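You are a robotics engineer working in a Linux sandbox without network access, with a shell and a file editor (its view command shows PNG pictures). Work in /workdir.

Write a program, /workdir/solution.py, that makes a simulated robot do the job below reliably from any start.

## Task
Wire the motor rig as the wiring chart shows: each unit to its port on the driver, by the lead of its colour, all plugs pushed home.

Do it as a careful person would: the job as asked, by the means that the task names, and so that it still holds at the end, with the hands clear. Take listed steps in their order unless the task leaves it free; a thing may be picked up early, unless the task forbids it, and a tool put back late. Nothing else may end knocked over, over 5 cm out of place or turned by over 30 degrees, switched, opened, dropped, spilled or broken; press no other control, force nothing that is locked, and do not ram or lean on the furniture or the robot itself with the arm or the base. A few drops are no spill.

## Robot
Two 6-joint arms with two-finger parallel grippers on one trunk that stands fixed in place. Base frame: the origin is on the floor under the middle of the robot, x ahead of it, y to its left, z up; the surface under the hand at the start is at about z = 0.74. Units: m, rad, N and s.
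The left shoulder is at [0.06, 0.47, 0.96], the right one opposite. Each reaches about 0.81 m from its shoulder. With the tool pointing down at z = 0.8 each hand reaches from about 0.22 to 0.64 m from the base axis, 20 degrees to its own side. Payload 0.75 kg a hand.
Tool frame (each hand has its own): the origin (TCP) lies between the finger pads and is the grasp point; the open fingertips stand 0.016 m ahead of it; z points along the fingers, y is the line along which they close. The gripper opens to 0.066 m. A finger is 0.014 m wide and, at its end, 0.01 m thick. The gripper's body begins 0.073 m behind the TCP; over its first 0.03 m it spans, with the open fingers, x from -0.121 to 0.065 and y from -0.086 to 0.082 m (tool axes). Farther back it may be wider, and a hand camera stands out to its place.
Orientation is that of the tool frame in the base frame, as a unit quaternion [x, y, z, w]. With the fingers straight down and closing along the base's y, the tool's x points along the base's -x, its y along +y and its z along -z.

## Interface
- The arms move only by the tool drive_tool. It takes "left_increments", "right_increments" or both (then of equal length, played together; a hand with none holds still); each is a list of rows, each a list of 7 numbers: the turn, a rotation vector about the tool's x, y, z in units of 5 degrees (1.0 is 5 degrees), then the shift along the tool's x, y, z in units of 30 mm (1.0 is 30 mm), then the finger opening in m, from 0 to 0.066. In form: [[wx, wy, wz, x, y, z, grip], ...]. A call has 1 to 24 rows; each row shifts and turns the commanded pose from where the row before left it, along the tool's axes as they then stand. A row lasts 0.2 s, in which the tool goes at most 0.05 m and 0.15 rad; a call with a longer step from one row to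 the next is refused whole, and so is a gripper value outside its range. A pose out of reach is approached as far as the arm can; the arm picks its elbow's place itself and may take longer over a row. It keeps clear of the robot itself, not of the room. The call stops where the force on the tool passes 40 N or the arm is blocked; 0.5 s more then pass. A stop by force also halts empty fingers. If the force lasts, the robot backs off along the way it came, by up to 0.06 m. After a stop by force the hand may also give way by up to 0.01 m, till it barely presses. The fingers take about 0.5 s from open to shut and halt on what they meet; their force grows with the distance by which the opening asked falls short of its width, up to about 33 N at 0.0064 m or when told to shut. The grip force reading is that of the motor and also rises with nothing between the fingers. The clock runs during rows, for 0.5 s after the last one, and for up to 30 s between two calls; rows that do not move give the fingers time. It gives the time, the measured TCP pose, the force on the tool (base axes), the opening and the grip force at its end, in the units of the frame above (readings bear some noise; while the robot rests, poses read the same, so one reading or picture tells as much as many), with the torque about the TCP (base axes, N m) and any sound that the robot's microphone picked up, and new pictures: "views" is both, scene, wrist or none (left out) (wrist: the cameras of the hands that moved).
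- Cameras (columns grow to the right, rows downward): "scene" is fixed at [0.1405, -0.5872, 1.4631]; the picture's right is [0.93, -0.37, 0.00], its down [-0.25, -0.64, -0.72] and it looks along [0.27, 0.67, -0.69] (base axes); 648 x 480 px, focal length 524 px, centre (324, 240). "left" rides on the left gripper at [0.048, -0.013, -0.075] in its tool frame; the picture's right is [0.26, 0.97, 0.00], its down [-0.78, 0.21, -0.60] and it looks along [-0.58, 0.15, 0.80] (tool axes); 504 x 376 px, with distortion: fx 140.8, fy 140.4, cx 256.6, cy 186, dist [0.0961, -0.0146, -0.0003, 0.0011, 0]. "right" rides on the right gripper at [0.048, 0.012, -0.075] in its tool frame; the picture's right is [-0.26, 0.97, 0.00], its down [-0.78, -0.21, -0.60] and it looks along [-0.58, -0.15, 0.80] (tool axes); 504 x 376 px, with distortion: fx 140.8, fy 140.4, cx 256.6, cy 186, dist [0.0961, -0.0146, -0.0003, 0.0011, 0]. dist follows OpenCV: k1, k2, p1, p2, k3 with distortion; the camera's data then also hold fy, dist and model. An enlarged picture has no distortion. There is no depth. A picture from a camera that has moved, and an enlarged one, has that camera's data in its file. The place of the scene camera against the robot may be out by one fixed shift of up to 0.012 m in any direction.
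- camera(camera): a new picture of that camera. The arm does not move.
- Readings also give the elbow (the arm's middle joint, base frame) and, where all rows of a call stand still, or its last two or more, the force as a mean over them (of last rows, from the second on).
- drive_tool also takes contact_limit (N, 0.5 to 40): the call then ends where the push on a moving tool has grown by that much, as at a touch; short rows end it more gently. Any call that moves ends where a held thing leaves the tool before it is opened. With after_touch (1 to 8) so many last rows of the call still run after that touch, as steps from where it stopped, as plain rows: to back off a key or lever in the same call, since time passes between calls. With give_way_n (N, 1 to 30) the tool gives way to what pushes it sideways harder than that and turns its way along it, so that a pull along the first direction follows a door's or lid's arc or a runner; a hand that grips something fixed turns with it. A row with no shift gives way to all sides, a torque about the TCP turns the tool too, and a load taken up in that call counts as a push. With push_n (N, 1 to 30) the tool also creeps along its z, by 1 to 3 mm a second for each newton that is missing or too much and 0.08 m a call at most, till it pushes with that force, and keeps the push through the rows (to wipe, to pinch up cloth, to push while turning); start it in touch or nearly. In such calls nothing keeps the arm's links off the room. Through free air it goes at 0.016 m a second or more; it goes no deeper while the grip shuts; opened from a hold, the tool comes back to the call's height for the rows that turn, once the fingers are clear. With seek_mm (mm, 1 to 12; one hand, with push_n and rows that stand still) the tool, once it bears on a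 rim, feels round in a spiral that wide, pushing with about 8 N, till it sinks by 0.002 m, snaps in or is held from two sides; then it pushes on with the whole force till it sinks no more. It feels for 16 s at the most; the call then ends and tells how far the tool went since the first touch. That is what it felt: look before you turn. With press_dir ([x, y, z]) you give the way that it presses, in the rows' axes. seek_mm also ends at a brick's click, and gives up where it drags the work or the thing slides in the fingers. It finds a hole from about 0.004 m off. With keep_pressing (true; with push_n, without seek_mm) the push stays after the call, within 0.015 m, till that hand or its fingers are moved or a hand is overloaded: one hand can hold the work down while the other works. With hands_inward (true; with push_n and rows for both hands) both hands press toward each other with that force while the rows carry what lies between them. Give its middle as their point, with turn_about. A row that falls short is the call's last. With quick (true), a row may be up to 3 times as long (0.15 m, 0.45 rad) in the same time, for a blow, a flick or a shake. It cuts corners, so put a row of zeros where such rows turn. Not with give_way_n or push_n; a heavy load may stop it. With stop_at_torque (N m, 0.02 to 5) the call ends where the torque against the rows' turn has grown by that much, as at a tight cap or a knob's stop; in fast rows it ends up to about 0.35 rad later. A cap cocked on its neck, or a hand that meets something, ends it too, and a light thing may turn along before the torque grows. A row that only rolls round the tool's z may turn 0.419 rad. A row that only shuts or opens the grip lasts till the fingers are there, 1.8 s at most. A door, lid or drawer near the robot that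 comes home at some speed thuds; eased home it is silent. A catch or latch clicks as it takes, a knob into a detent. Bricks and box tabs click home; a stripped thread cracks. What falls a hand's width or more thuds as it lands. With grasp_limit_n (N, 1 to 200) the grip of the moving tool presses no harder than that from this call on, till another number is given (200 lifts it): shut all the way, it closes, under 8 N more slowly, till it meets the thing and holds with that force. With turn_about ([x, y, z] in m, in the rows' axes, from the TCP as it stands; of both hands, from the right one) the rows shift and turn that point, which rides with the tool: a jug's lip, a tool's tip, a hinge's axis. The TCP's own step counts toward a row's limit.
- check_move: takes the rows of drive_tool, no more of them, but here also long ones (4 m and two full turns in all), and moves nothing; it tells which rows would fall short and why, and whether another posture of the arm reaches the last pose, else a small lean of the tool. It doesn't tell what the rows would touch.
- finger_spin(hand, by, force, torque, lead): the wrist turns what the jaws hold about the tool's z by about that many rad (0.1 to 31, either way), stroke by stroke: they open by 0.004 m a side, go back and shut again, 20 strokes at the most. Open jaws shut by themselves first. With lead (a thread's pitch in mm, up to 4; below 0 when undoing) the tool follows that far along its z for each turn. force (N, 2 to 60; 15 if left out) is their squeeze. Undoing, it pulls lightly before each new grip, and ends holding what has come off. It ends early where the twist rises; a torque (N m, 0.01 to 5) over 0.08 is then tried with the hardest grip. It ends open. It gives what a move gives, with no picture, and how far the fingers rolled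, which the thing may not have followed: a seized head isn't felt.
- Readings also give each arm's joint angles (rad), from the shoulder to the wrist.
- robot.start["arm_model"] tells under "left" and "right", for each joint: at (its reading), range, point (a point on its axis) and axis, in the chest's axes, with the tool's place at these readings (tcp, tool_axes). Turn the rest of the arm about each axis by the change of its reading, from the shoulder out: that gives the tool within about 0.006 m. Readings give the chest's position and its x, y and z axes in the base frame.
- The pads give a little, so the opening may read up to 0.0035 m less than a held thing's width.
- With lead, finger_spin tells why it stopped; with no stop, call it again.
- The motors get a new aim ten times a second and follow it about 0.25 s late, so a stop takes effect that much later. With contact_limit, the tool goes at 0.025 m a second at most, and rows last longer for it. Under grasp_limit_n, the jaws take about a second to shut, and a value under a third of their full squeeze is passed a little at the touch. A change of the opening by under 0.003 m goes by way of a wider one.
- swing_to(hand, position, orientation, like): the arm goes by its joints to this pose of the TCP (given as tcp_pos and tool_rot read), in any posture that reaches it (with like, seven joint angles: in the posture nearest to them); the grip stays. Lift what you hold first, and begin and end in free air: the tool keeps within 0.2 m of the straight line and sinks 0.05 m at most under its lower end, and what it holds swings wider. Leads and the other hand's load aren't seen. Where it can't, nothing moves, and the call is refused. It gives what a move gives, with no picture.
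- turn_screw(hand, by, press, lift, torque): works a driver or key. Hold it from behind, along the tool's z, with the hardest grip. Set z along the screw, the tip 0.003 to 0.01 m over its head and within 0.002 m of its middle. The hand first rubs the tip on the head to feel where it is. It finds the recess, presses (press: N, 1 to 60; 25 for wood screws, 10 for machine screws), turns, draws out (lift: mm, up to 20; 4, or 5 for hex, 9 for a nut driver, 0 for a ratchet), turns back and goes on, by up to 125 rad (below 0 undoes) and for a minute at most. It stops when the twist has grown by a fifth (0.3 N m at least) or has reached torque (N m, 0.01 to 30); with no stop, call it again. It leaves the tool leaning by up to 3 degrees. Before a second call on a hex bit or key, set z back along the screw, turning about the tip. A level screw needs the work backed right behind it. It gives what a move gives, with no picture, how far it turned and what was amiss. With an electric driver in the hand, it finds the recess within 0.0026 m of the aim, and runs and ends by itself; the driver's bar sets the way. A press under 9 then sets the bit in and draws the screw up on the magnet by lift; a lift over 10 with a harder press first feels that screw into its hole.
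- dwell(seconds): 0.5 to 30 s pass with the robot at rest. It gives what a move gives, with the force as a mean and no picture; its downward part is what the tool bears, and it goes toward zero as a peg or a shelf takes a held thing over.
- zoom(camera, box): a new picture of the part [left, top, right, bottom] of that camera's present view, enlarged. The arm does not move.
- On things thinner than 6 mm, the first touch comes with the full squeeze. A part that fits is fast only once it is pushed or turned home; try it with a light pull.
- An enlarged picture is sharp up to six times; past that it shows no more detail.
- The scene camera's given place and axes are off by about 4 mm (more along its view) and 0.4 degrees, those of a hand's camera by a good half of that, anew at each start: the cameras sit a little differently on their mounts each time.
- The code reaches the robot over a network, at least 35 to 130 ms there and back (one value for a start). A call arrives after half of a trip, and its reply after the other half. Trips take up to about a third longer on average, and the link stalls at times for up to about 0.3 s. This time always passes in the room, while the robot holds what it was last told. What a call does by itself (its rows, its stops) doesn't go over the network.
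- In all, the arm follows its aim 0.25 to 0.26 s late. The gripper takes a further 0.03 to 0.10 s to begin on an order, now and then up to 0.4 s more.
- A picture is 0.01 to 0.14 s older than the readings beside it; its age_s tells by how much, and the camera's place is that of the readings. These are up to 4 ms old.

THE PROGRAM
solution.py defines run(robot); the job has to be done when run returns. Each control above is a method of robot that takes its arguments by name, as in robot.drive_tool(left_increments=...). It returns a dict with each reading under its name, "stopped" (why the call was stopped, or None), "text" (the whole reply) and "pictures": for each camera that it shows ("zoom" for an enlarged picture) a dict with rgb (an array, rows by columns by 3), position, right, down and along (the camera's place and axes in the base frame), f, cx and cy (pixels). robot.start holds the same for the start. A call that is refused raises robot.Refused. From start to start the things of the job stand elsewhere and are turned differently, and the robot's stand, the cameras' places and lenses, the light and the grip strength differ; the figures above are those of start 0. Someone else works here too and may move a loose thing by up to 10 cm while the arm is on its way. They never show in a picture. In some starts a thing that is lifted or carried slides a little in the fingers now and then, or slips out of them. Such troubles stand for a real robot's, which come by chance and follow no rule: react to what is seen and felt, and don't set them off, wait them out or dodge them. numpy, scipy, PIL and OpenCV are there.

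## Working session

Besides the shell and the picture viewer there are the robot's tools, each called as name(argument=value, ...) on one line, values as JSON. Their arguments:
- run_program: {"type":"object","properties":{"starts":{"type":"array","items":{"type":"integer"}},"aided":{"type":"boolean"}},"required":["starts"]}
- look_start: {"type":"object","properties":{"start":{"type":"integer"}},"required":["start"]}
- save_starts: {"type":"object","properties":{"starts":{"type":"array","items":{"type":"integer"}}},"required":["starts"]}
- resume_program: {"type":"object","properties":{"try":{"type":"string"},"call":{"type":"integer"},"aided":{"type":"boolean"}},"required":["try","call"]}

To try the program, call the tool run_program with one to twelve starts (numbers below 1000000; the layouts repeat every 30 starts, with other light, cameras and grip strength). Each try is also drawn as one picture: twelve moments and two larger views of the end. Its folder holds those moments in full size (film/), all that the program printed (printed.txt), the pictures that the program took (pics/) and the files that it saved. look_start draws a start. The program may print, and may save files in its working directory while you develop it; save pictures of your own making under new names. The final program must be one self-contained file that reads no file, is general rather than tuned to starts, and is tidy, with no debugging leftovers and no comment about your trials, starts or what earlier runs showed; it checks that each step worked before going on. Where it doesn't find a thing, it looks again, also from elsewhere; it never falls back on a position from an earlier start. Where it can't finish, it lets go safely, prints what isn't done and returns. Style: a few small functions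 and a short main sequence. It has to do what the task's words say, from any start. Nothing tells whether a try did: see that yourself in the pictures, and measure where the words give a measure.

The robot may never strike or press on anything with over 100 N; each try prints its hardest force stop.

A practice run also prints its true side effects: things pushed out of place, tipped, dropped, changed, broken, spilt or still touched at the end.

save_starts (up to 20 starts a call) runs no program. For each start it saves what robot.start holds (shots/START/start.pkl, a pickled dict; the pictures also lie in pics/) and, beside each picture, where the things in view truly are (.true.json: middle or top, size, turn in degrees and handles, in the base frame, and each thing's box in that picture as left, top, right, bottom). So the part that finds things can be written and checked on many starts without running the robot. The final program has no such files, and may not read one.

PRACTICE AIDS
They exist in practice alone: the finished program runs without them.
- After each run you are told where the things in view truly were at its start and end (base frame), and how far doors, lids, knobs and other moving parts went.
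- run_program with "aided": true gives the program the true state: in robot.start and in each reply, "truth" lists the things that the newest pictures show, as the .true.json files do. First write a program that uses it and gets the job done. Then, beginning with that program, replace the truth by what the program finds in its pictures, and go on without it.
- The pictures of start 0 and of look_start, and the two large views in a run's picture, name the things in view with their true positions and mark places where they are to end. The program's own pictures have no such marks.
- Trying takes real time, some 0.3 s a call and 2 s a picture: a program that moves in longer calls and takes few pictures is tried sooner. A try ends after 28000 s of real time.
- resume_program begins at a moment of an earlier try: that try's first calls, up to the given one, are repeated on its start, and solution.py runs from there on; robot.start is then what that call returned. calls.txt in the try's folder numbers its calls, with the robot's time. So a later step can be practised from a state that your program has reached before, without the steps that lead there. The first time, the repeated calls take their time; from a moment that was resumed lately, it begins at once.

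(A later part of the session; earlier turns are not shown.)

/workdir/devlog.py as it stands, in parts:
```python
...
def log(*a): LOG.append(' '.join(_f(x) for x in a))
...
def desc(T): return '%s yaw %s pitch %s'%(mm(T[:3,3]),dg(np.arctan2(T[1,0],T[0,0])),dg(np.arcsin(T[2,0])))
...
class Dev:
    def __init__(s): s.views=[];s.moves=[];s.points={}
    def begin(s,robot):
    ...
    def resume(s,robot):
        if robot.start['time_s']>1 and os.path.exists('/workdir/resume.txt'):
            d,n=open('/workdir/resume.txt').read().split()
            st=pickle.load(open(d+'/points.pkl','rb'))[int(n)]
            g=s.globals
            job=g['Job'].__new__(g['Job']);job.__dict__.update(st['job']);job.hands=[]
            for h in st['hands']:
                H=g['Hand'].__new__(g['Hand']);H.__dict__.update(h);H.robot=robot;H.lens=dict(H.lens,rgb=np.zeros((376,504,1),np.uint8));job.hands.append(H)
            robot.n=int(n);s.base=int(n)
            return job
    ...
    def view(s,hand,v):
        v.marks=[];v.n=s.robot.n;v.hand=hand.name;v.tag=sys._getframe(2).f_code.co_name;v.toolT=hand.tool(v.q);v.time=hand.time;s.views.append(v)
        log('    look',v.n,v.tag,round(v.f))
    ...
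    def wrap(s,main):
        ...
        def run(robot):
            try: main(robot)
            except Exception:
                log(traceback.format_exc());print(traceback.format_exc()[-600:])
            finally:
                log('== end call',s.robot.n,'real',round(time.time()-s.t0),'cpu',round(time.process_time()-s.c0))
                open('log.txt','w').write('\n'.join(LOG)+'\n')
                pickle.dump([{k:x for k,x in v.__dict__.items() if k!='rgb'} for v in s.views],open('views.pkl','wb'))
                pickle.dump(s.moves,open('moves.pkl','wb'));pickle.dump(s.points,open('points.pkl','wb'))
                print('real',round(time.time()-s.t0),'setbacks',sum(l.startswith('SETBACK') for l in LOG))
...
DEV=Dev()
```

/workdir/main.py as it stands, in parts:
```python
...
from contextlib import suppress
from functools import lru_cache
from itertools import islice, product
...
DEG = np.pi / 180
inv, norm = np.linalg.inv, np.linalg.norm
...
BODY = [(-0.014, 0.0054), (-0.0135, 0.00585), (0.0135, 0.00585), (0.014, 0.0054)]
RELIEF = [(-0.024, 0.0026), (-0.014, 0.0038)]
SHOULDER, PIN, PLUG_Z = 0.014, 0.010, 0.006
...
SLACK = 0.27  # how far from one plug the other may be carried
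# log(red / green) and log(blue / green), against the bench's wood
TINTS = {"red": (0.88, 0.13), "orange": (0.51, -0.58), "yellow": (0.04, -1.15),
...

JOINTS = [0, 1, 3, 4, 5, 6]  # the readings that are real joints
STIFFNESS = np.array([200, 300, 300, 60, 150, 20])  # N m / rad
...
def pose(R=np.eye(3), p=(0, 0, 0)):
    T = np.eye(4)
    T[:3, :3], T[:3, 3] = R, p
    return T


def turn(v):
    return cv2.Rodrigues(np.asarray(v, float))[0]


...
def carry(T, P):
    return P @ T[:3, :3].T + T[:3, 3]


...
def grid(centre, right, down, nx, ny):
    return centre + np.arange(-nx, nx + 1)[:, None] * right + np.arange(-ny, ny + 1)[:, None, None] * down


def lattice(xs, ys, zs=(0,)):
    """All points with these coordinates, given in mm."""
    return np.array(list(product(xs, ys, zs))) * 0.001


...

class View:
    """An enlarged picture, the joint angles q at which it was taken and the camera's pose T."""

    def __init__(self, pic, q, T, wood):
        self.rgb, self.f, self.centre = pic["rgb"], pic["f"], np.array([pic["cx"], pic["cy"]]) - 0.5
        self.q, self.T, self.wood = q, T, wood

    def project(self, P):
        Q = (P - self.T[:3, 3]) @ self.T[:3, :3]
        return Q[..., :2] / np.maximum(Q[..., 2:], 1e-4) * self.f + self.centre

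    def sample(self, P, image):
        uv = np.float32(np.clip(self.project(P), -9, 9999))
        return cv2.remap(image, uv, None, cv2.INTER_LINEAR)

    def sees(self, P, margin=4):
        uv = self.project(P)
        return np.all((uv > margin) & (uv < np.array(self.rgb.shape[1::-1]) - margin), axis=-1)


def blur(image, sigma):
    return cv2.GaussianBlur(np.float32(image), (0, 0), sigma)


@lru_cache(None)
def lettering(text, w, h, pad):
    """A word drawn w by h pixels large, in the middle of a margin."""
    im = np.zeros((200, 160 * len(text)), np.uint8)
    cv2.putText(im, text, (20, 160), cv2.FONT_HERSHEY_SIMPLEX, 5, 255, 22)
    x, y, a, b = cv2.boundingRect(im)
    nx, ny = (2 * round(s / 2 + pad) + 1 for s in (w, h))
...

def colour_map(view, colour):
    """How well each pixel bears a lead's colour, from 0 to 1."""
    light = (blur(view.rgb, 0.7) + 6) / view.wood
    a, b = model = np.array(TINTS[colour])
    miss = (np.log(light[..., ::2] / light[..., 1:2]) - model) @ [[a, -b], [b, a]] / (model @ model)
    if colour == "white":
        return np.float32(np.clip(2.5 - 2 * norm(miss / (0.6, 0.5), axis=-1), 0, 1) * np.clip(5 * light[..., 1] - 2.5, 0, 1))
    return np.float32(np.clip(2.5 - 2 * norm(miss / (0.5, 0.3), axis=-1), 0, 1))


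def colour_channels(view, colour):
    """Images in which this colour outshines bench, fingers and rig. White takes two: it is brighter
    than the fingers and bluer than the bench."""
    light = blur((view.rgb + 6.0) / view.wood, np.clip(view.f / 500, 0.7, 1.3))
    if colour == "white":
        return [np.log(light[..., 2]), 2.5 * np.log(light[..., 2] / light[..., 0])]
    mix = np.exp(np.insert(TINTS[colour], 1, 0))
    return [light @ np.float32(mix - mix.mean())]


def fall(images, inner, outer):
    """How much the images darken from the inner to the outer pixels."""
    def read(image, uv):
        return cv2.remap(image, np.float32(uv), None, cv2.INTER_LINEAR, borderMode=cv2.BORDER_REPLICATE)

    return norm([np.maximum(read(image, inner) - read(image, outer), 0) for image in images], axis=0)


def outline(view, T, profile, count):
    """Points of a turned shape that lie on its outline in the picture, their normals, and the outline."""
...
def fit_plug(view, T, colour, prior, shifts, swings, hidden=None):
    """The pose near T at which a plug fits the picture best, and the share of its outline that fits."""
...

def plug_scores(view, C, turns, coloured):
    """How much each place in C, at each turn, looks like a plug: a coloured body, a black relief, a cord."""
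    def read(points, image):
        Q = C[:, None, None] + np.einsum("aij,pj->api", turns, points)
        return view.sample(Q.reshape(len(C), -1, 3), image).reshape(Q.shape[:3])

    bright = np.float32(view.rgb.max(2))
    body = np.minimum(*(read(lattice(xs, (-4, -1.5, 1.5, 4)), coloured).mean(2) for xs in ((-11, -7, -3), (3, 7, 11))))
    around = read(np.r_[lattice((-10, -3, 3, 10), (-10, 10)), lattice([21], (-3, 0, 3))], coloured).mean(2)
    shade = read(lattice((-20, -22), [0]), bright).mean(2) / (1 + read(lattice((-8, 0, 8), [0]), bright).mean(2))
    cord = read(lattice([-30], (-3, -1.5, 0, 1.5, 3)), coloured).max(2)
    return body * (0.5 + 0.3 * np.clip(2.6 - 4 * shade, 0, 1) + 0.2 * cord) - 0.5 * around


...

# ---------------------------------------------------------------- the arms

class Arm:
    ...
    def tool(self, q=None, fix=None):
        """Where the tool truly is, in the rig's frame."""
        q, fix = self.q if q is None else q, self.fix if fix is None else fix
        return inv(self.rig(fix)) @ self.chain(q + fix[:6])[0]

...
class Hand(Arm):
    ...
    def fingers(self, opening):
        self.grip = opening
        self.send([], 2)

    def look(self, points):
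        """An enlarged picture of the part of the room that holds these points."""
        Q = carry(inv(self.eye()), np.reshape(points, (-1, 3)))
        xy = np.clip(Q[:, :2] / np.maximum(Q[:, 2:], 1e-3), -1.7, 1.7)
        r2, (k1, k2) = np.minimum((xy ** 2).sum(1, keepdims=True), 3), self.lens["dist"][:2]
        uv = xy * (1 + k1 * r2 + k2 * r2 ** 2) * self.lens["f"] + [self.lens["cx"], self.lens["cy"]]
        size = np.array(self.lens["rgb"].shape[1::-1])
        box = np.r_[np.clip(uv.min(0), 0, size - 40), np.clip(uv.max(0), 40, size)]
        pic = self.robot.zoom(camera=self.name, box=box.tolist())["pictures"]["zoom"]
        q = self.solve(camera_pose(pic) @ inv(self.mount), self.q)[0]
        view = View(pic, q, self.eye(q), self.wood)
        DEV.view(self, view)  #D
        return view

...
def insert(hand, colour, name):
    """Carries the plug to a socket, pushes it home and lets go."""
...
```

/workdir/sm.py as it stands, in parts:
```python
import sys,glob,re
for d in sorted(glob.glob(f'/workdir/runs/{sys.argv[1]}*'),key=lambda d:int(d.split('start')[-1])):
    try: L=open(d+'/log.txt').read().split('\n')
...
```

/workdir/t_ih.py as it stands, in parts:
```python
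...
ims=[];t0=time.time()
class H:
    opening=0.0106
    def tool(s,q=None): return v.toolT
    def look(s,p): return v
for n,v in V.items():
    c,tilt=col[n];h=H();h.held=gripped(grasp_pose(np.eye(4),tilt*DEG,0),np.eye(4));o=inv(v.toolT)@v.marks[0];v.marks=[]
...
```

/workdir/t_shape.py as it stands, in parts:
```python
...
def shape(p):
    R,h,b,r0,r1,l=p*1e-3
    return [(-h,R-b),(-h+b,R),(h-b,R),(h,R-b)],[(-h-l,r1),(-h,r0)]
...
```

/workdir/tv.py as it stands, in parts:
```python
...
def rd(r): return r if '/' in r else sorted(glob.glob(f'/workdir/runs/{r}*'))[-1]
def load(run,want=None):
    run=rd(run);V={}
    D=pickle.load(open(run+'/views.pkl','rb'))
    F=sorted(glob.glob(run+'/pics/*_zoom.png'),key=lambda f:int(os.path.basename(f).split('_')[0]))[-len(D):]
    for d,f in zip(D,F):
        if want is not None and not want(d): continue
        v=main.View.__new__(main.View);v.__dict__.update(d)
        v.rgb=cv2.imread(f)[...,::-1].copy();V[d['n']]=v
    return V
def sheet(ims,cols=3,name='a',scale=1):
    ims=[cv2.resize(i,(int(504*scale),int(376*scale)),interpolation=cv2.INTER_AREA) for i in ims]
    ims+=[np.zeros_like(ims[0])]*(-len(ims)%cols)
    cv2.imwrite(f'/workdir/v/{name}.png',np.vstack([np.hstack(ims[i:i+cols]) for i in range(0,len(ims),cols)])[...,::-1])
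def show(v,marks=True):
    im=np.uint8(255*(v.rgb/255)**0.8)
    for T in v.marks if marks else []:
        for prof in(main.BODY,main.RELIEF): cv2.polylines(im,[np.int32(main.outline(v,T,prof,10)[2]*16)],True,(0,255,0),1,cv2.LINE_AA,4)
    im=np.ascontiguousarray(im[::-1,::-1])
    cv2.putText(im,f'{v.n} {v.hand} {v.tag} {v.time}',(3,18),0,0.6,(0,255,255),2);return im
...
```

View /workdir/v/a.png

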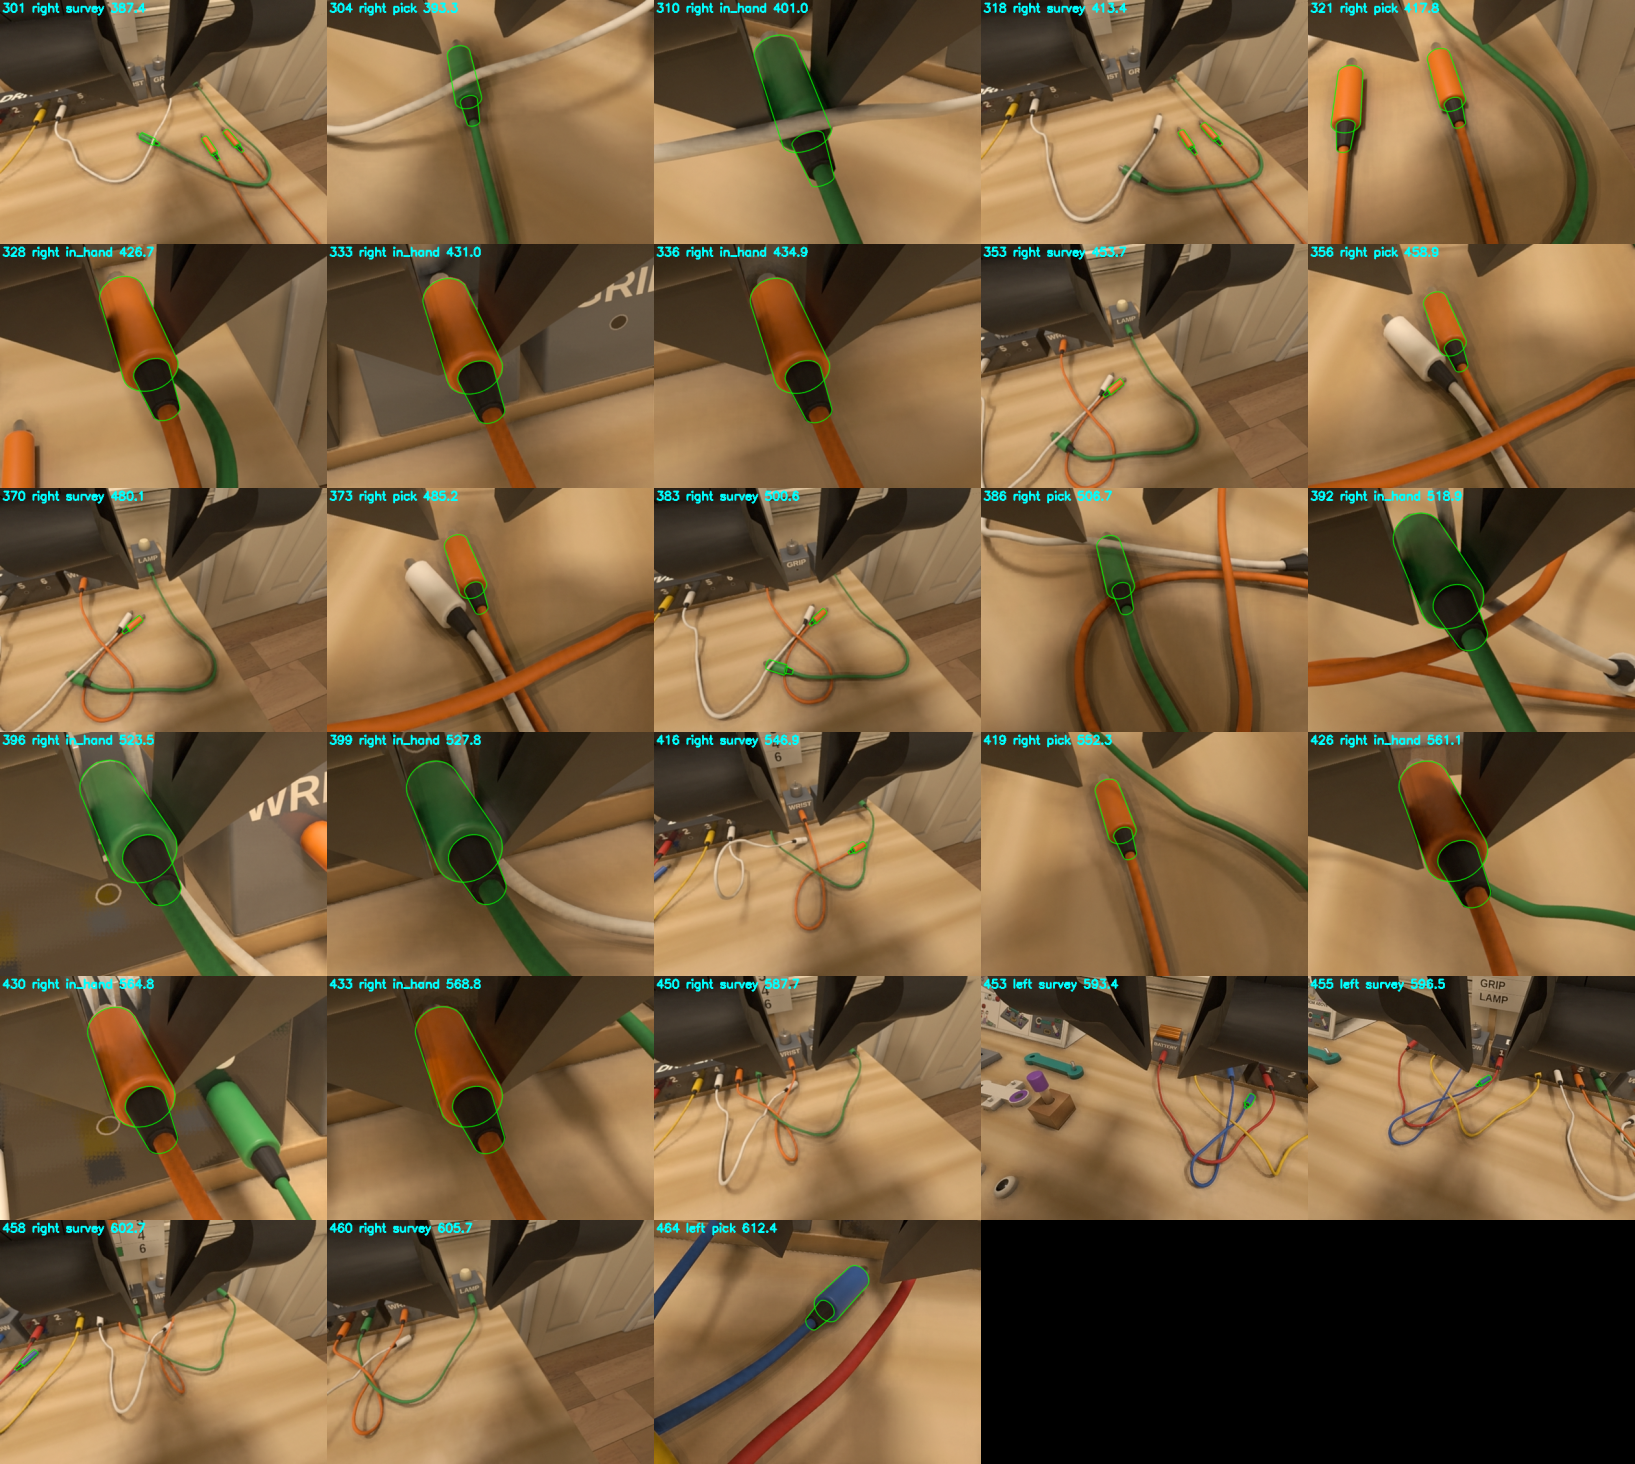

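```bash
cd /workdir && grep -h TEXT runs/016_*/log.txt | sort | uniq -c; for s in 0 1 2 3 4 5; do echo s$s; grep -B2 -A1 "pop\|thud" runs/016_start$s/log.txt | cut -c1-170; done; python3 - <<'E'
import pickle
d=pickle.load(open('/workdir/shots/0/start.pkl','rb'));print([k for k in d])
E
```

```text
      2     TEXT heard: pop
     65     TEXT heard: snap
s0
s1
    look 141 in_hand 780
  in hand 0.0106 [0.1, -1.0, 10.5] [-0.1, 27.5] 0.8
    TEXT heard: pop
    move l [42.6, -132.2, 16.3] to [-43.8, 61.0, 103.4] left [0.8, 1.5, -3.2] [-0.1, 0.1, 0.3] F [-3.7, 6.6, -0.4]
s2
s3
s4
s5
SETBACK the green plug does not go into socket 6
  lay aside [-160.0, -180.0, 7.0] yaw 1.8 pitch 0.0
    TEXT heard: pop
    move r [-46.8, 18.2, 2.3] to [-165.2, -178.1, 94.8] left [-0.4, 0.1, -0.8] [0.2, 0.2, 0.2] F [-2.5, -4.0, 0.9]
['stopped', 'text', 'time_s', 'left_tcp_pos', 'left_tool_rot', 'left_ft_force', 'left_moment', 'left_opening', 'left_grasp_force', 'left_joint angles', 'left_elbow', 'right_tcp_pos', 'right_tool_rot', 'right_ft_force', 'right_moment', 'right_opening', 'right_grasp_force', 'right_joint angles', 'right_elbow', 'chest position', 'chest axes', 'pictures', 'arm_model']
```

```bash
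cd /workdir && cp main.py main_016.py && python3 - <<'E'
s=open('main.py').read()
a=s.index("# log(red / green) and log(blue / green), against");b=s.index("JOINTS = [0, 1, 3")
s=s[:a]+'''# log(red / green) and log(blue / green) against the bench's wood: at the palest, at the deepest, and the leeway
TINTS = {"red": ((0.6, 0.2), (1.25, 0.0), 0.22), "orange": ((0.41, -0.24), (0.68, -1.5), 0.13),
         "yellow": ((0.02, -0.68), (0.13, -2.2), 0.15), "green": ((-0.6, -0.14), (-1.15, -0.45), 0.25),
         "blue": ((-0.36, 0.7), (-0.8, 1.0), 0.22), "white": ((-0.11, 0.2), (-0.17, 0.31), 0.11)}

'''+s[b:]
a=s.index("def colour_map(view, colour):");b=s.index("def colour_channels(")
s=s[:a]+'''def colour_maps(view):
    """How well each pixel bears each lead's colour, from 0 to 1, and whether it is bare wood."""
    light = np.float32((blur(view.rgb, 0.7) + 6) / view.wood)
    tint, maps = np.log(light[..., ::2] / light[..., 1:2]), {}
    for colour, (pale, deep, leeway) in TINTS.items():
        way = np.subtract(deep, pale)
        depth = np.clip((tint - pale) @ way / (way @ way), 0, 1)
        miss = norm(tint - pale - depth[..., None] * way, axis=-1) / (leeway * (1 + 0.5 * depth))
        maps[colour] = np.float32(np.clip(2.5 - 2 * miss, 0, 1))
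    maps["white"] *= np.clip(5 * light[..., 1] - 2.5, 0, 1)
    return maps, np.float32(norm((tint - (0.05, -0.14)) / (0.18, 0.25), axis=-1) < 1)


'''+s[b:]
s=s.replace("mix = np.exp(np.insert(TINTS[colour], 1, 0))","mix = np.exp(np.insert(np.average(TINTS[colour][:2], 0, (2, 1)), 1, 0))")
open('main.py','w').write(s)
E
cat > t1.py <<'E'
from tv import *
from main import *
col={'red':(255,0,0),'orange':(255,128,0),'yellow':(255,255,0),'green':(0,200,0),'blue':(0,60,255),'white':(255,255,255)}
def lab(v):
    m,bare=colour_maps(v);im=bare[...,None]*np.array([70,50,30.])
    for c in m: im=im*(1-m[c][...,None])+m[c][...,None]*col[c]
    return np.uint8(im[::-1,::-1])
if __name__=='__main__':
  ims=[]
  for r,ns in (('016_start2',(147,364,413)),('016_start3',(259,262)),('016_start5',(557,304,310,450,426)),('016_start1',(135,141,371)),('016_start4',(395,402)),('016_start0',(444,))):
    for v in load(r,lambda d:d['n'] in ns).values(): ims+=[show(v,0),lab(v)]
  sheet(ims,4,scale=0.8)
E
python3 t1.py
```

```text
(no output)
```

View /workdir/v/a.png

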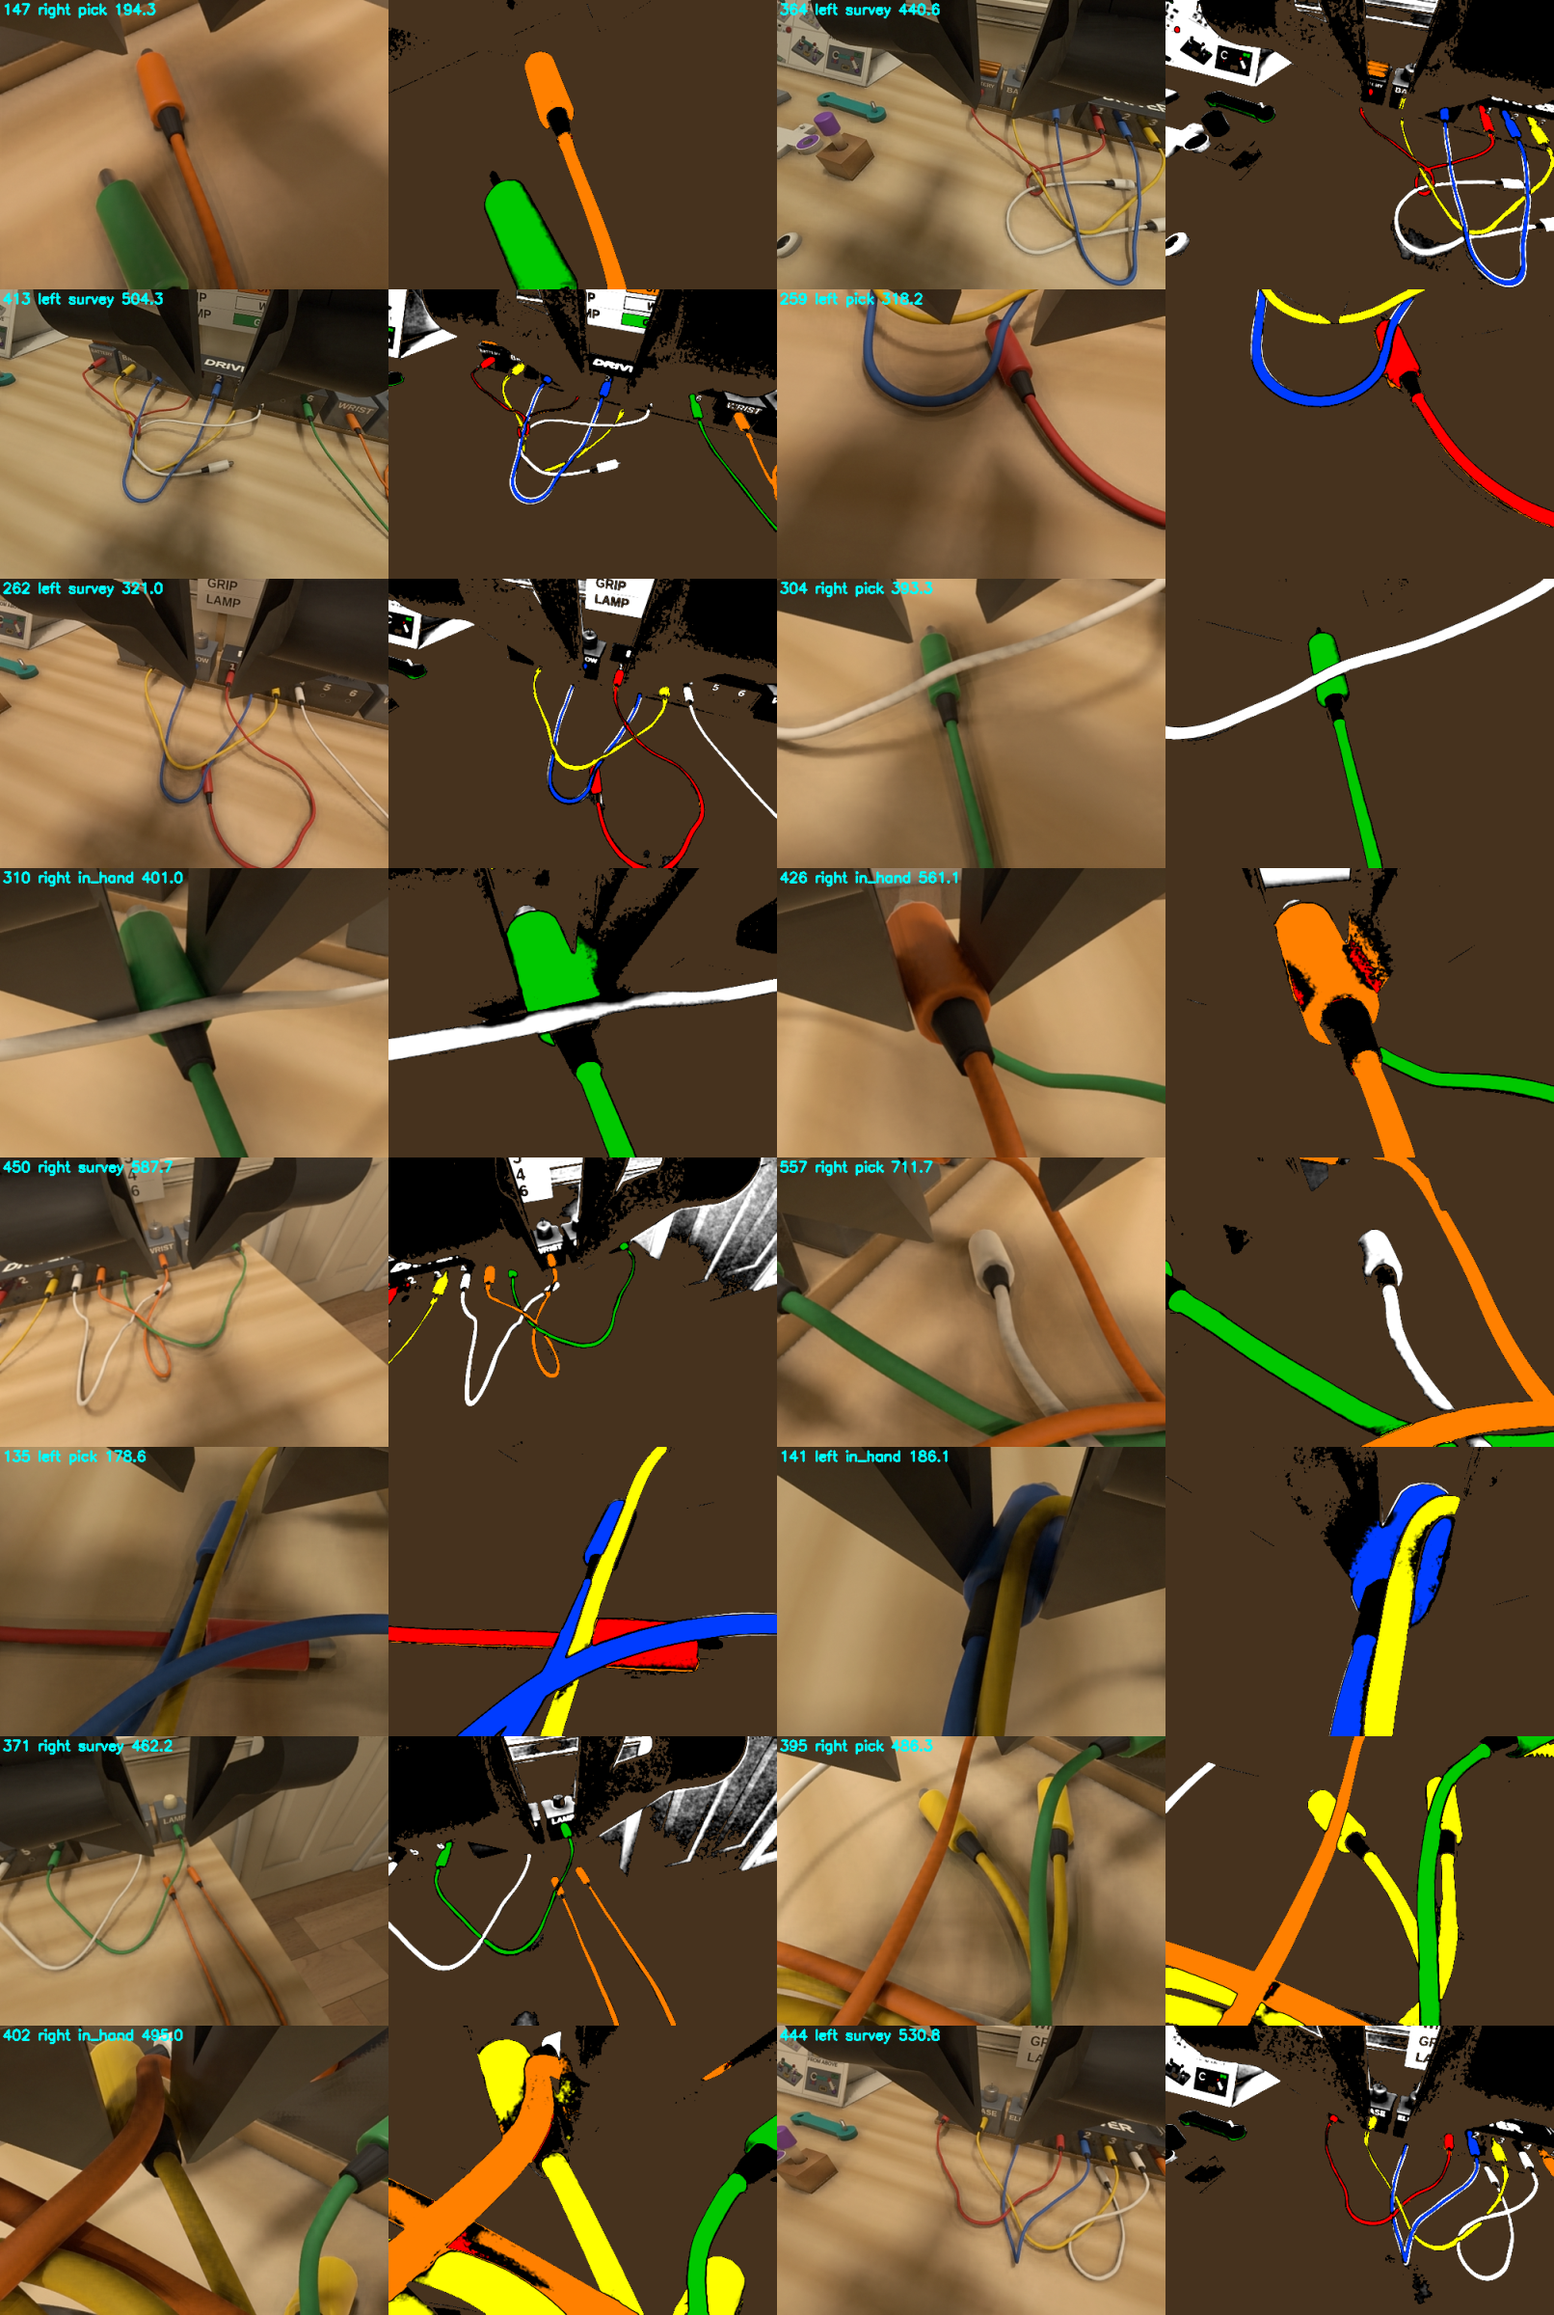

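```bash
cd /workdir && python3 - <<'E'
s=open('main.py').read()
s=s.replace("from functools import lru_cache","from functools import cached_property, lru_cache")
a=s.index("class View:");b=s.index("    def project(self, P):")
s=s[:a]+'''class View:
    """An enlarged picture from a hand's camera, with the joint angles q and the camera's pose T."""

    def __init__(self, pic, hand, q):
        self.rgb, self.f, self.centre = pic["rgb"], pic["f"], np.array([pic["cx"], pic["cy"]]) - 0.5
        self.q, self.T, self.wood = q, hand.eye(q), hand.wood
        self.fingers = np.zeros(self.rgb.shape[:2], np.float32)
        for side in (1, -1):
            corners = np.r_[lattice((-8, 8), (0, 12), [17]), lattice((-24, 24), (0, 45), [-43])] + hand.opening / 2 * Y
            uv = self.project(carry(hand.tool(q), corners * [1, side, 1]))
            cv2.fillConvexPoly(self.fingers, cv2.convexHull(np.int32(uv)), 1)

    @cached_property
    def colours(self):
        """How well each pixel bears each lead's colour, from 0 to 1."""
        light = np.float32((blur(self.rgb, 0.7) + 6) / self.wood)
        tint, maps = np.log(light[..., ::2] / light[..., 1:2]), {}
        for colour, (pale, deep, leeway) in TINTS.items():
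            way = np.subtract(deep, pale)
            depth = np.clip((tint - pale) @ way / (way @ way), 0, 1)
            miss = norm(tint - pale - depth[..., None] * way, axis=-1) / (leeway * (1 + 0.5 * depth))
            maps[colour] = np.float32(np.clip(2.5 - 2 * miss, 0, 1))
        maps["white"] *= np.clip(5 * light[..., 1] - 2.5, 0, 1) * (1 - grown(maps["blue"], 2))  # blue on wood blurs to white
        return maps

    def covered(self, colour):
        """Where the fingers or other leads may hide a lead of this colour."""
        return grown(np.maximum(self.fingers, others(self.colours, colour)), 1) * (1 - self.colours[colour])

'''+s[b:]
s=s.replace('''@lru_cache(None)
def lettering''','''def grown(image, n):
    return cv2.dilate(image, np.ones((2 * n + 1, 2 * n + 1)))


def others(maps, colour):
    return np.max([image for c, image in maps.items() if c != colour], axis=0)


@lru_cache(None)
def lettering''')
a=s.index("def colour_maps(view):");b=s.index("def colour_channels(")
s=s[:a]+s[b:]
s=s.replace("view = View(pic, q, self.eye(q), self.wood)","view = View(pic, self, q)")
s=s.replace('''        uv = np.float32(np.clip(self.project(P), -9, 9999))
        return cv2.remap(image, uv, None, cv2.INTER_LINEAR)''','''        return read(image, self.project(P))''')
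s=s.replace('''class View:''','''def read(image, uv):
    """The image's values at these columns and rows; nought outside it."""
    rows = np.float32(np.clip(uv, -9, 9999)).reshape(len(uv), -1, 2)
    return cv2.remap(image, rows, None, cv2.INTER_LINEAR).reshape(uv.shape[:-1] + image.shape[2:])


class View:''')
s=s.replace('''    def read(image, uv):
        return cv2.remap(image, np.float32(uv), None, cv2.INTER_LINEAR, borderMode=cv2.BORDER_REPLICATE)

    return norm([np.maximum(read(image, inner) - read(image, outer), 0) for image in images], axis=0)''','''    inner, outer = (np.clip(uv, 0, np.array(images[0].shape[::-1]) - 1) for uv in (inner, outer))
    return norm([np.maximum(read(image, inner) - read(image, outer), 0) for image in images], axis=0)''')
a=s.index("def plug_scores(");b=s.index("# ---------------------------------------------------------------- the arms")
s=s[:a]+'''def plug_scores(view, C, turns, own, covered):
    """How much each place in C, at each turn, looks like a plug: a coloured body, a black relief, a cord."""
    def at(image, xs, ys=(0,)):
        return view.sample(C[:, None, None] + lattice(xs, ys) @ turns.swapaxes(1, 2), image)

    maybe, bright = own + 0.75 * covered, np.float32(view.rgb.max(2))
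    body = np.minimum(*(at(maybe, xs, (-4, -1.5, 1.5, 4)).mean(2) for xs in ((-11, -7, -3), (3, 7, 11))))
    plain = np.clip(at(own, range(-10, 11, 5), (-3, 0, 3)).mean(2) / 0.35, 0, 1)
    around = 0.7 * at(own, (-10, -3, 3, 10), (-10, 10)).mean(2) + 0.3 * at(own, [21], (-3, 0, 3)).mean(2)
    shade = at(bright, (-19, -22), (-1.5, 0, 1.5)).min(2) / (1 + at(bright * own, (-8, 0, 8), (-3, 0, 3)).max(2))
    relief = np.clip(2.2 - 4 * shade, 0, 1) * (1 - at(own, (-20, -22)).mean(2) / 2)
    return body * plain * (0.45 + 0.35 * relief + 0.2 * at(maybe, [-30], (-3, -1.5, 0, 1.5, 3)).max(2)) - 0.5 * around


def spot_plugs(view, colour):
    """The poses of the plugs of one colour that lie on the bench in this view, the plainest first."""
    def hidden(T, P):
        return view.sample(carry(T, P), grown(covered, 1)) > 0.5

    own, covered = view.colours[colour], view.covered(colour)
    P = grid(np.array([-0.176, view.T[1, 3], PLUG_Z]), 0.002 * Y, 0.002 * X, 150, 85)
    near = (norm(P - view.T[:3, 3], axis=-1) < 3 * view.T[2, 3]) & (np.abs(P[..., 1]) < 0.47)
    solid, plain = (cv2.blur(view.sample(P, image), (5, 5)) for image in (own + 0.75 * covered, own))
    C = P[near & (solid > 0.55) & (plain > 0.2)][:4000]
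    if not len(C):
        return []
    turns = np.array([turn(a * Z) for a in np.arange(0, 360, 10) * DEG])
    score, found = plug_scores(view, C, turns, own, covered), []
    for _ in range(4):
        k, a = np.unravel_index(score.argmax(), score.shape)
        if score[k, a] < 0.45:
            break
        T, share = fit_plug(view, pose(turns[a], C[k]), colour, lying, lattice(range(-5, 6), range(-3, 4)),
                            lattice([0], [0], range(-240, 241, 60)), hidden)
        log("    spot", colour, desc(T), round(share, 2), round(score[k, a], 2))  #D
        DEV.spots.append((colour, T, share, score[k, a]))  #D
        if share + score[k, a] > 1.25 and view.sees(carry(T, lattice((-26, 26), [0]))).all():
            found.append((share + score[k, a], T))
        apart = np.abs((C - C[k]) @ turns[a])
        score[(apart[:, 0] < 0.02) & (apart[:, 1] < 0.008)] = 0
    return [T for _, T in sorted(found, key=lambda plug: -plug[0])]


'''+s[b:]
open('main.py','w').write(s)
s=open('devlog.py').read()
s=s.replace("def __init__(s): s.views=[];s.moves=[];s.points={}","def __init__(s): s.views=[];s.moves=[];s.points={};s.spots=[]")
s=s.replace("v.time=hand.time;","v.time=hand.time;v.opening=hand.opening;v.held=hand.held;")
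s=s.replace("if k!='rgb'} for v in s.views]","if k not in('rgb','colours','fingers')} for v in s.views]")
open('devlog.py','w').write(s)
s=open('tv.py').read()
s=s.replace("""        v=main.View.__new__(main.View);v.__dict__.update(d)
        v.rgb=cv2.imread(f)[...,::-1].copy();V[d['n']]=v""","""        class H:
            wood=d['wood'];opening=d.get('opening',0.066 if d['n']<30 else 0.0105 if d['tag']=='in_hand' else 0.021)
            eye=lambda q:d['T'];tool=lambda q:d['toolT']
        v=main.View(dict(rgb=cv2.imread(f)[...,::-1].copy(),f=d['f'],cx=d['centre'][0]+.5,cy=d['centre'][1]+.5),H,d['q'])
        v.__dict__.update(d);V[d['n']]=v""")
open('tv.py','w').write(s)
E
cat > t1.py <<'E'
from tv import *
from main import *
ims=[]
for r,ns in (('016_start2',(22,147,364,413)),('016_start3',(259,262)),('016_start5',(557,304,310,450,426)),('016_start0',(444,))):
    for v in load(r,lambda d:d['n'] in ns).values():
        im=show(v,0);im[...,0]=np.maximum(im[...,0],150*v.fingers[::-1,::-1]);ims.append(im)
sheet(ims,4,scale=0.7)
E
python3 t1.py
```

```text
(no output)
```

View /workdir/v/a.png

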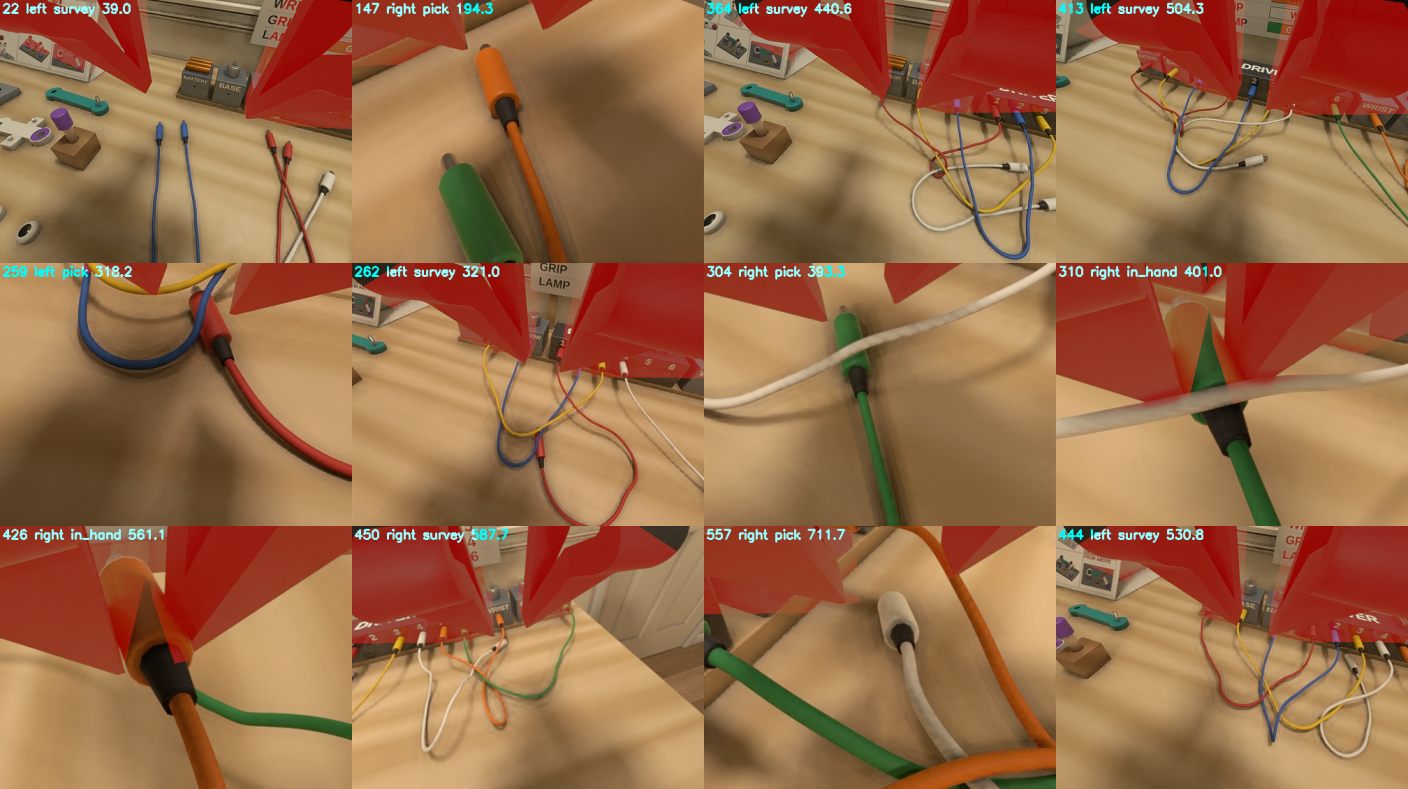

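```bash
cd /workdir && sed -i 's/np.r_\[lattice((-8, 8), (0, 12), \[17\]), lattice((-24, 24), (0, 45), \[-43\])\]/np.r_[lattice((-8, 8), (0, 4), [17]), lattice((-19, 19), (0, 38), [-43])]/' main.py && cat > t_sp.py <<'E'
from tv import *
from main import *
import devlog,time
from multiprocessing import Pool
def one(r):
    P=pickle.load(open(rd(r)+'/points.pkl','rb'));ks=sorted(P);out=[]
    for v in load(r,lambda d:d['tag'] in('survey','pick','approach') and d['n']<480).values():
        k=[k for k in ks if k>=v.n];J=P[k[0] if k else ks[-1]]['job']
        if v.tag!='survey': J=P[[k for k in ks if k<v.n][-1]]['job']
        for c in TINTS:
            if all(n in J['wired'] for n in J['wanted'] if J['wanted'][n]==c): continue
            DEV.spots=[];spot_plugs(v,c)
            for _,T,share,score in DEV.spots:
                if not v.sees(carry(T,lattice((-26,26),[0]))).all(): continue
                u=v.project(T[:3,3]);w=0.04*v.f/norm(T[:3,3]-v.T[:3,3]);k=55/w
                M=np.array([[-k,0,55+k*u[0]],[0,-k,55+k*u[1]]]);im=cv2.warpAffine(np.uint8(255*(v.rgb/255)**.8),M,(110,110))
                for prof in(BODY,RELIEF): cv2.polylines(im,[np.int32((outline(v,T,prof,10)[2]@M[:,:2].T+M[:,2])*16)],True,(0,255,255),1,cv2.LINE_AA,4)
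                cv2.putText(im,f'{c[0]} {share:.2f} {score:.2f}',(1,11),0,0.42,(255,255,255),1,cv2.LINE_AA);cv2.putText(im,f'{r[-1]}:{v.n}{v.tag[0]}',(1,106),0,0.4,(255,255,255),1,cv2.LINE_AA)
                out.append((share+score,share,score,im,r,v.n,c))
    return out
t=time.time()
R=sorted(sum(Pool(2).map(one,[os.path.basename(d) for d in sorted(glob.glob(f'runs/{sys.argv[1]}*'))]),[]),key=lambda x:x[0])
print(len(R),time.time()-t,np.histogram([r[0] for r in R],np.arange(0.5,2.05,0.1))[0])
R=[r for r in R if float(sys.argv[2])<r[0]<float(sys.argv[3])];R=R[::len(R)//196+1]
ims=[r[3] for r in R];ims+=[ims[0]*0]*(-len(ims)%14)
cv2.imwrite('v/a.png',np.vstack([np.hstack(ims[i:i+14]) for i in range(0,len(ims),14)])[...,::-1])
E
OMP_NUM_THREADS=1 python3 t_sp.py 016 0.9 1.55
```

```text
892 55.9079487323761 [  2   4   5   9  47  44  50  41  45  25  20  53  73 167 307]
```

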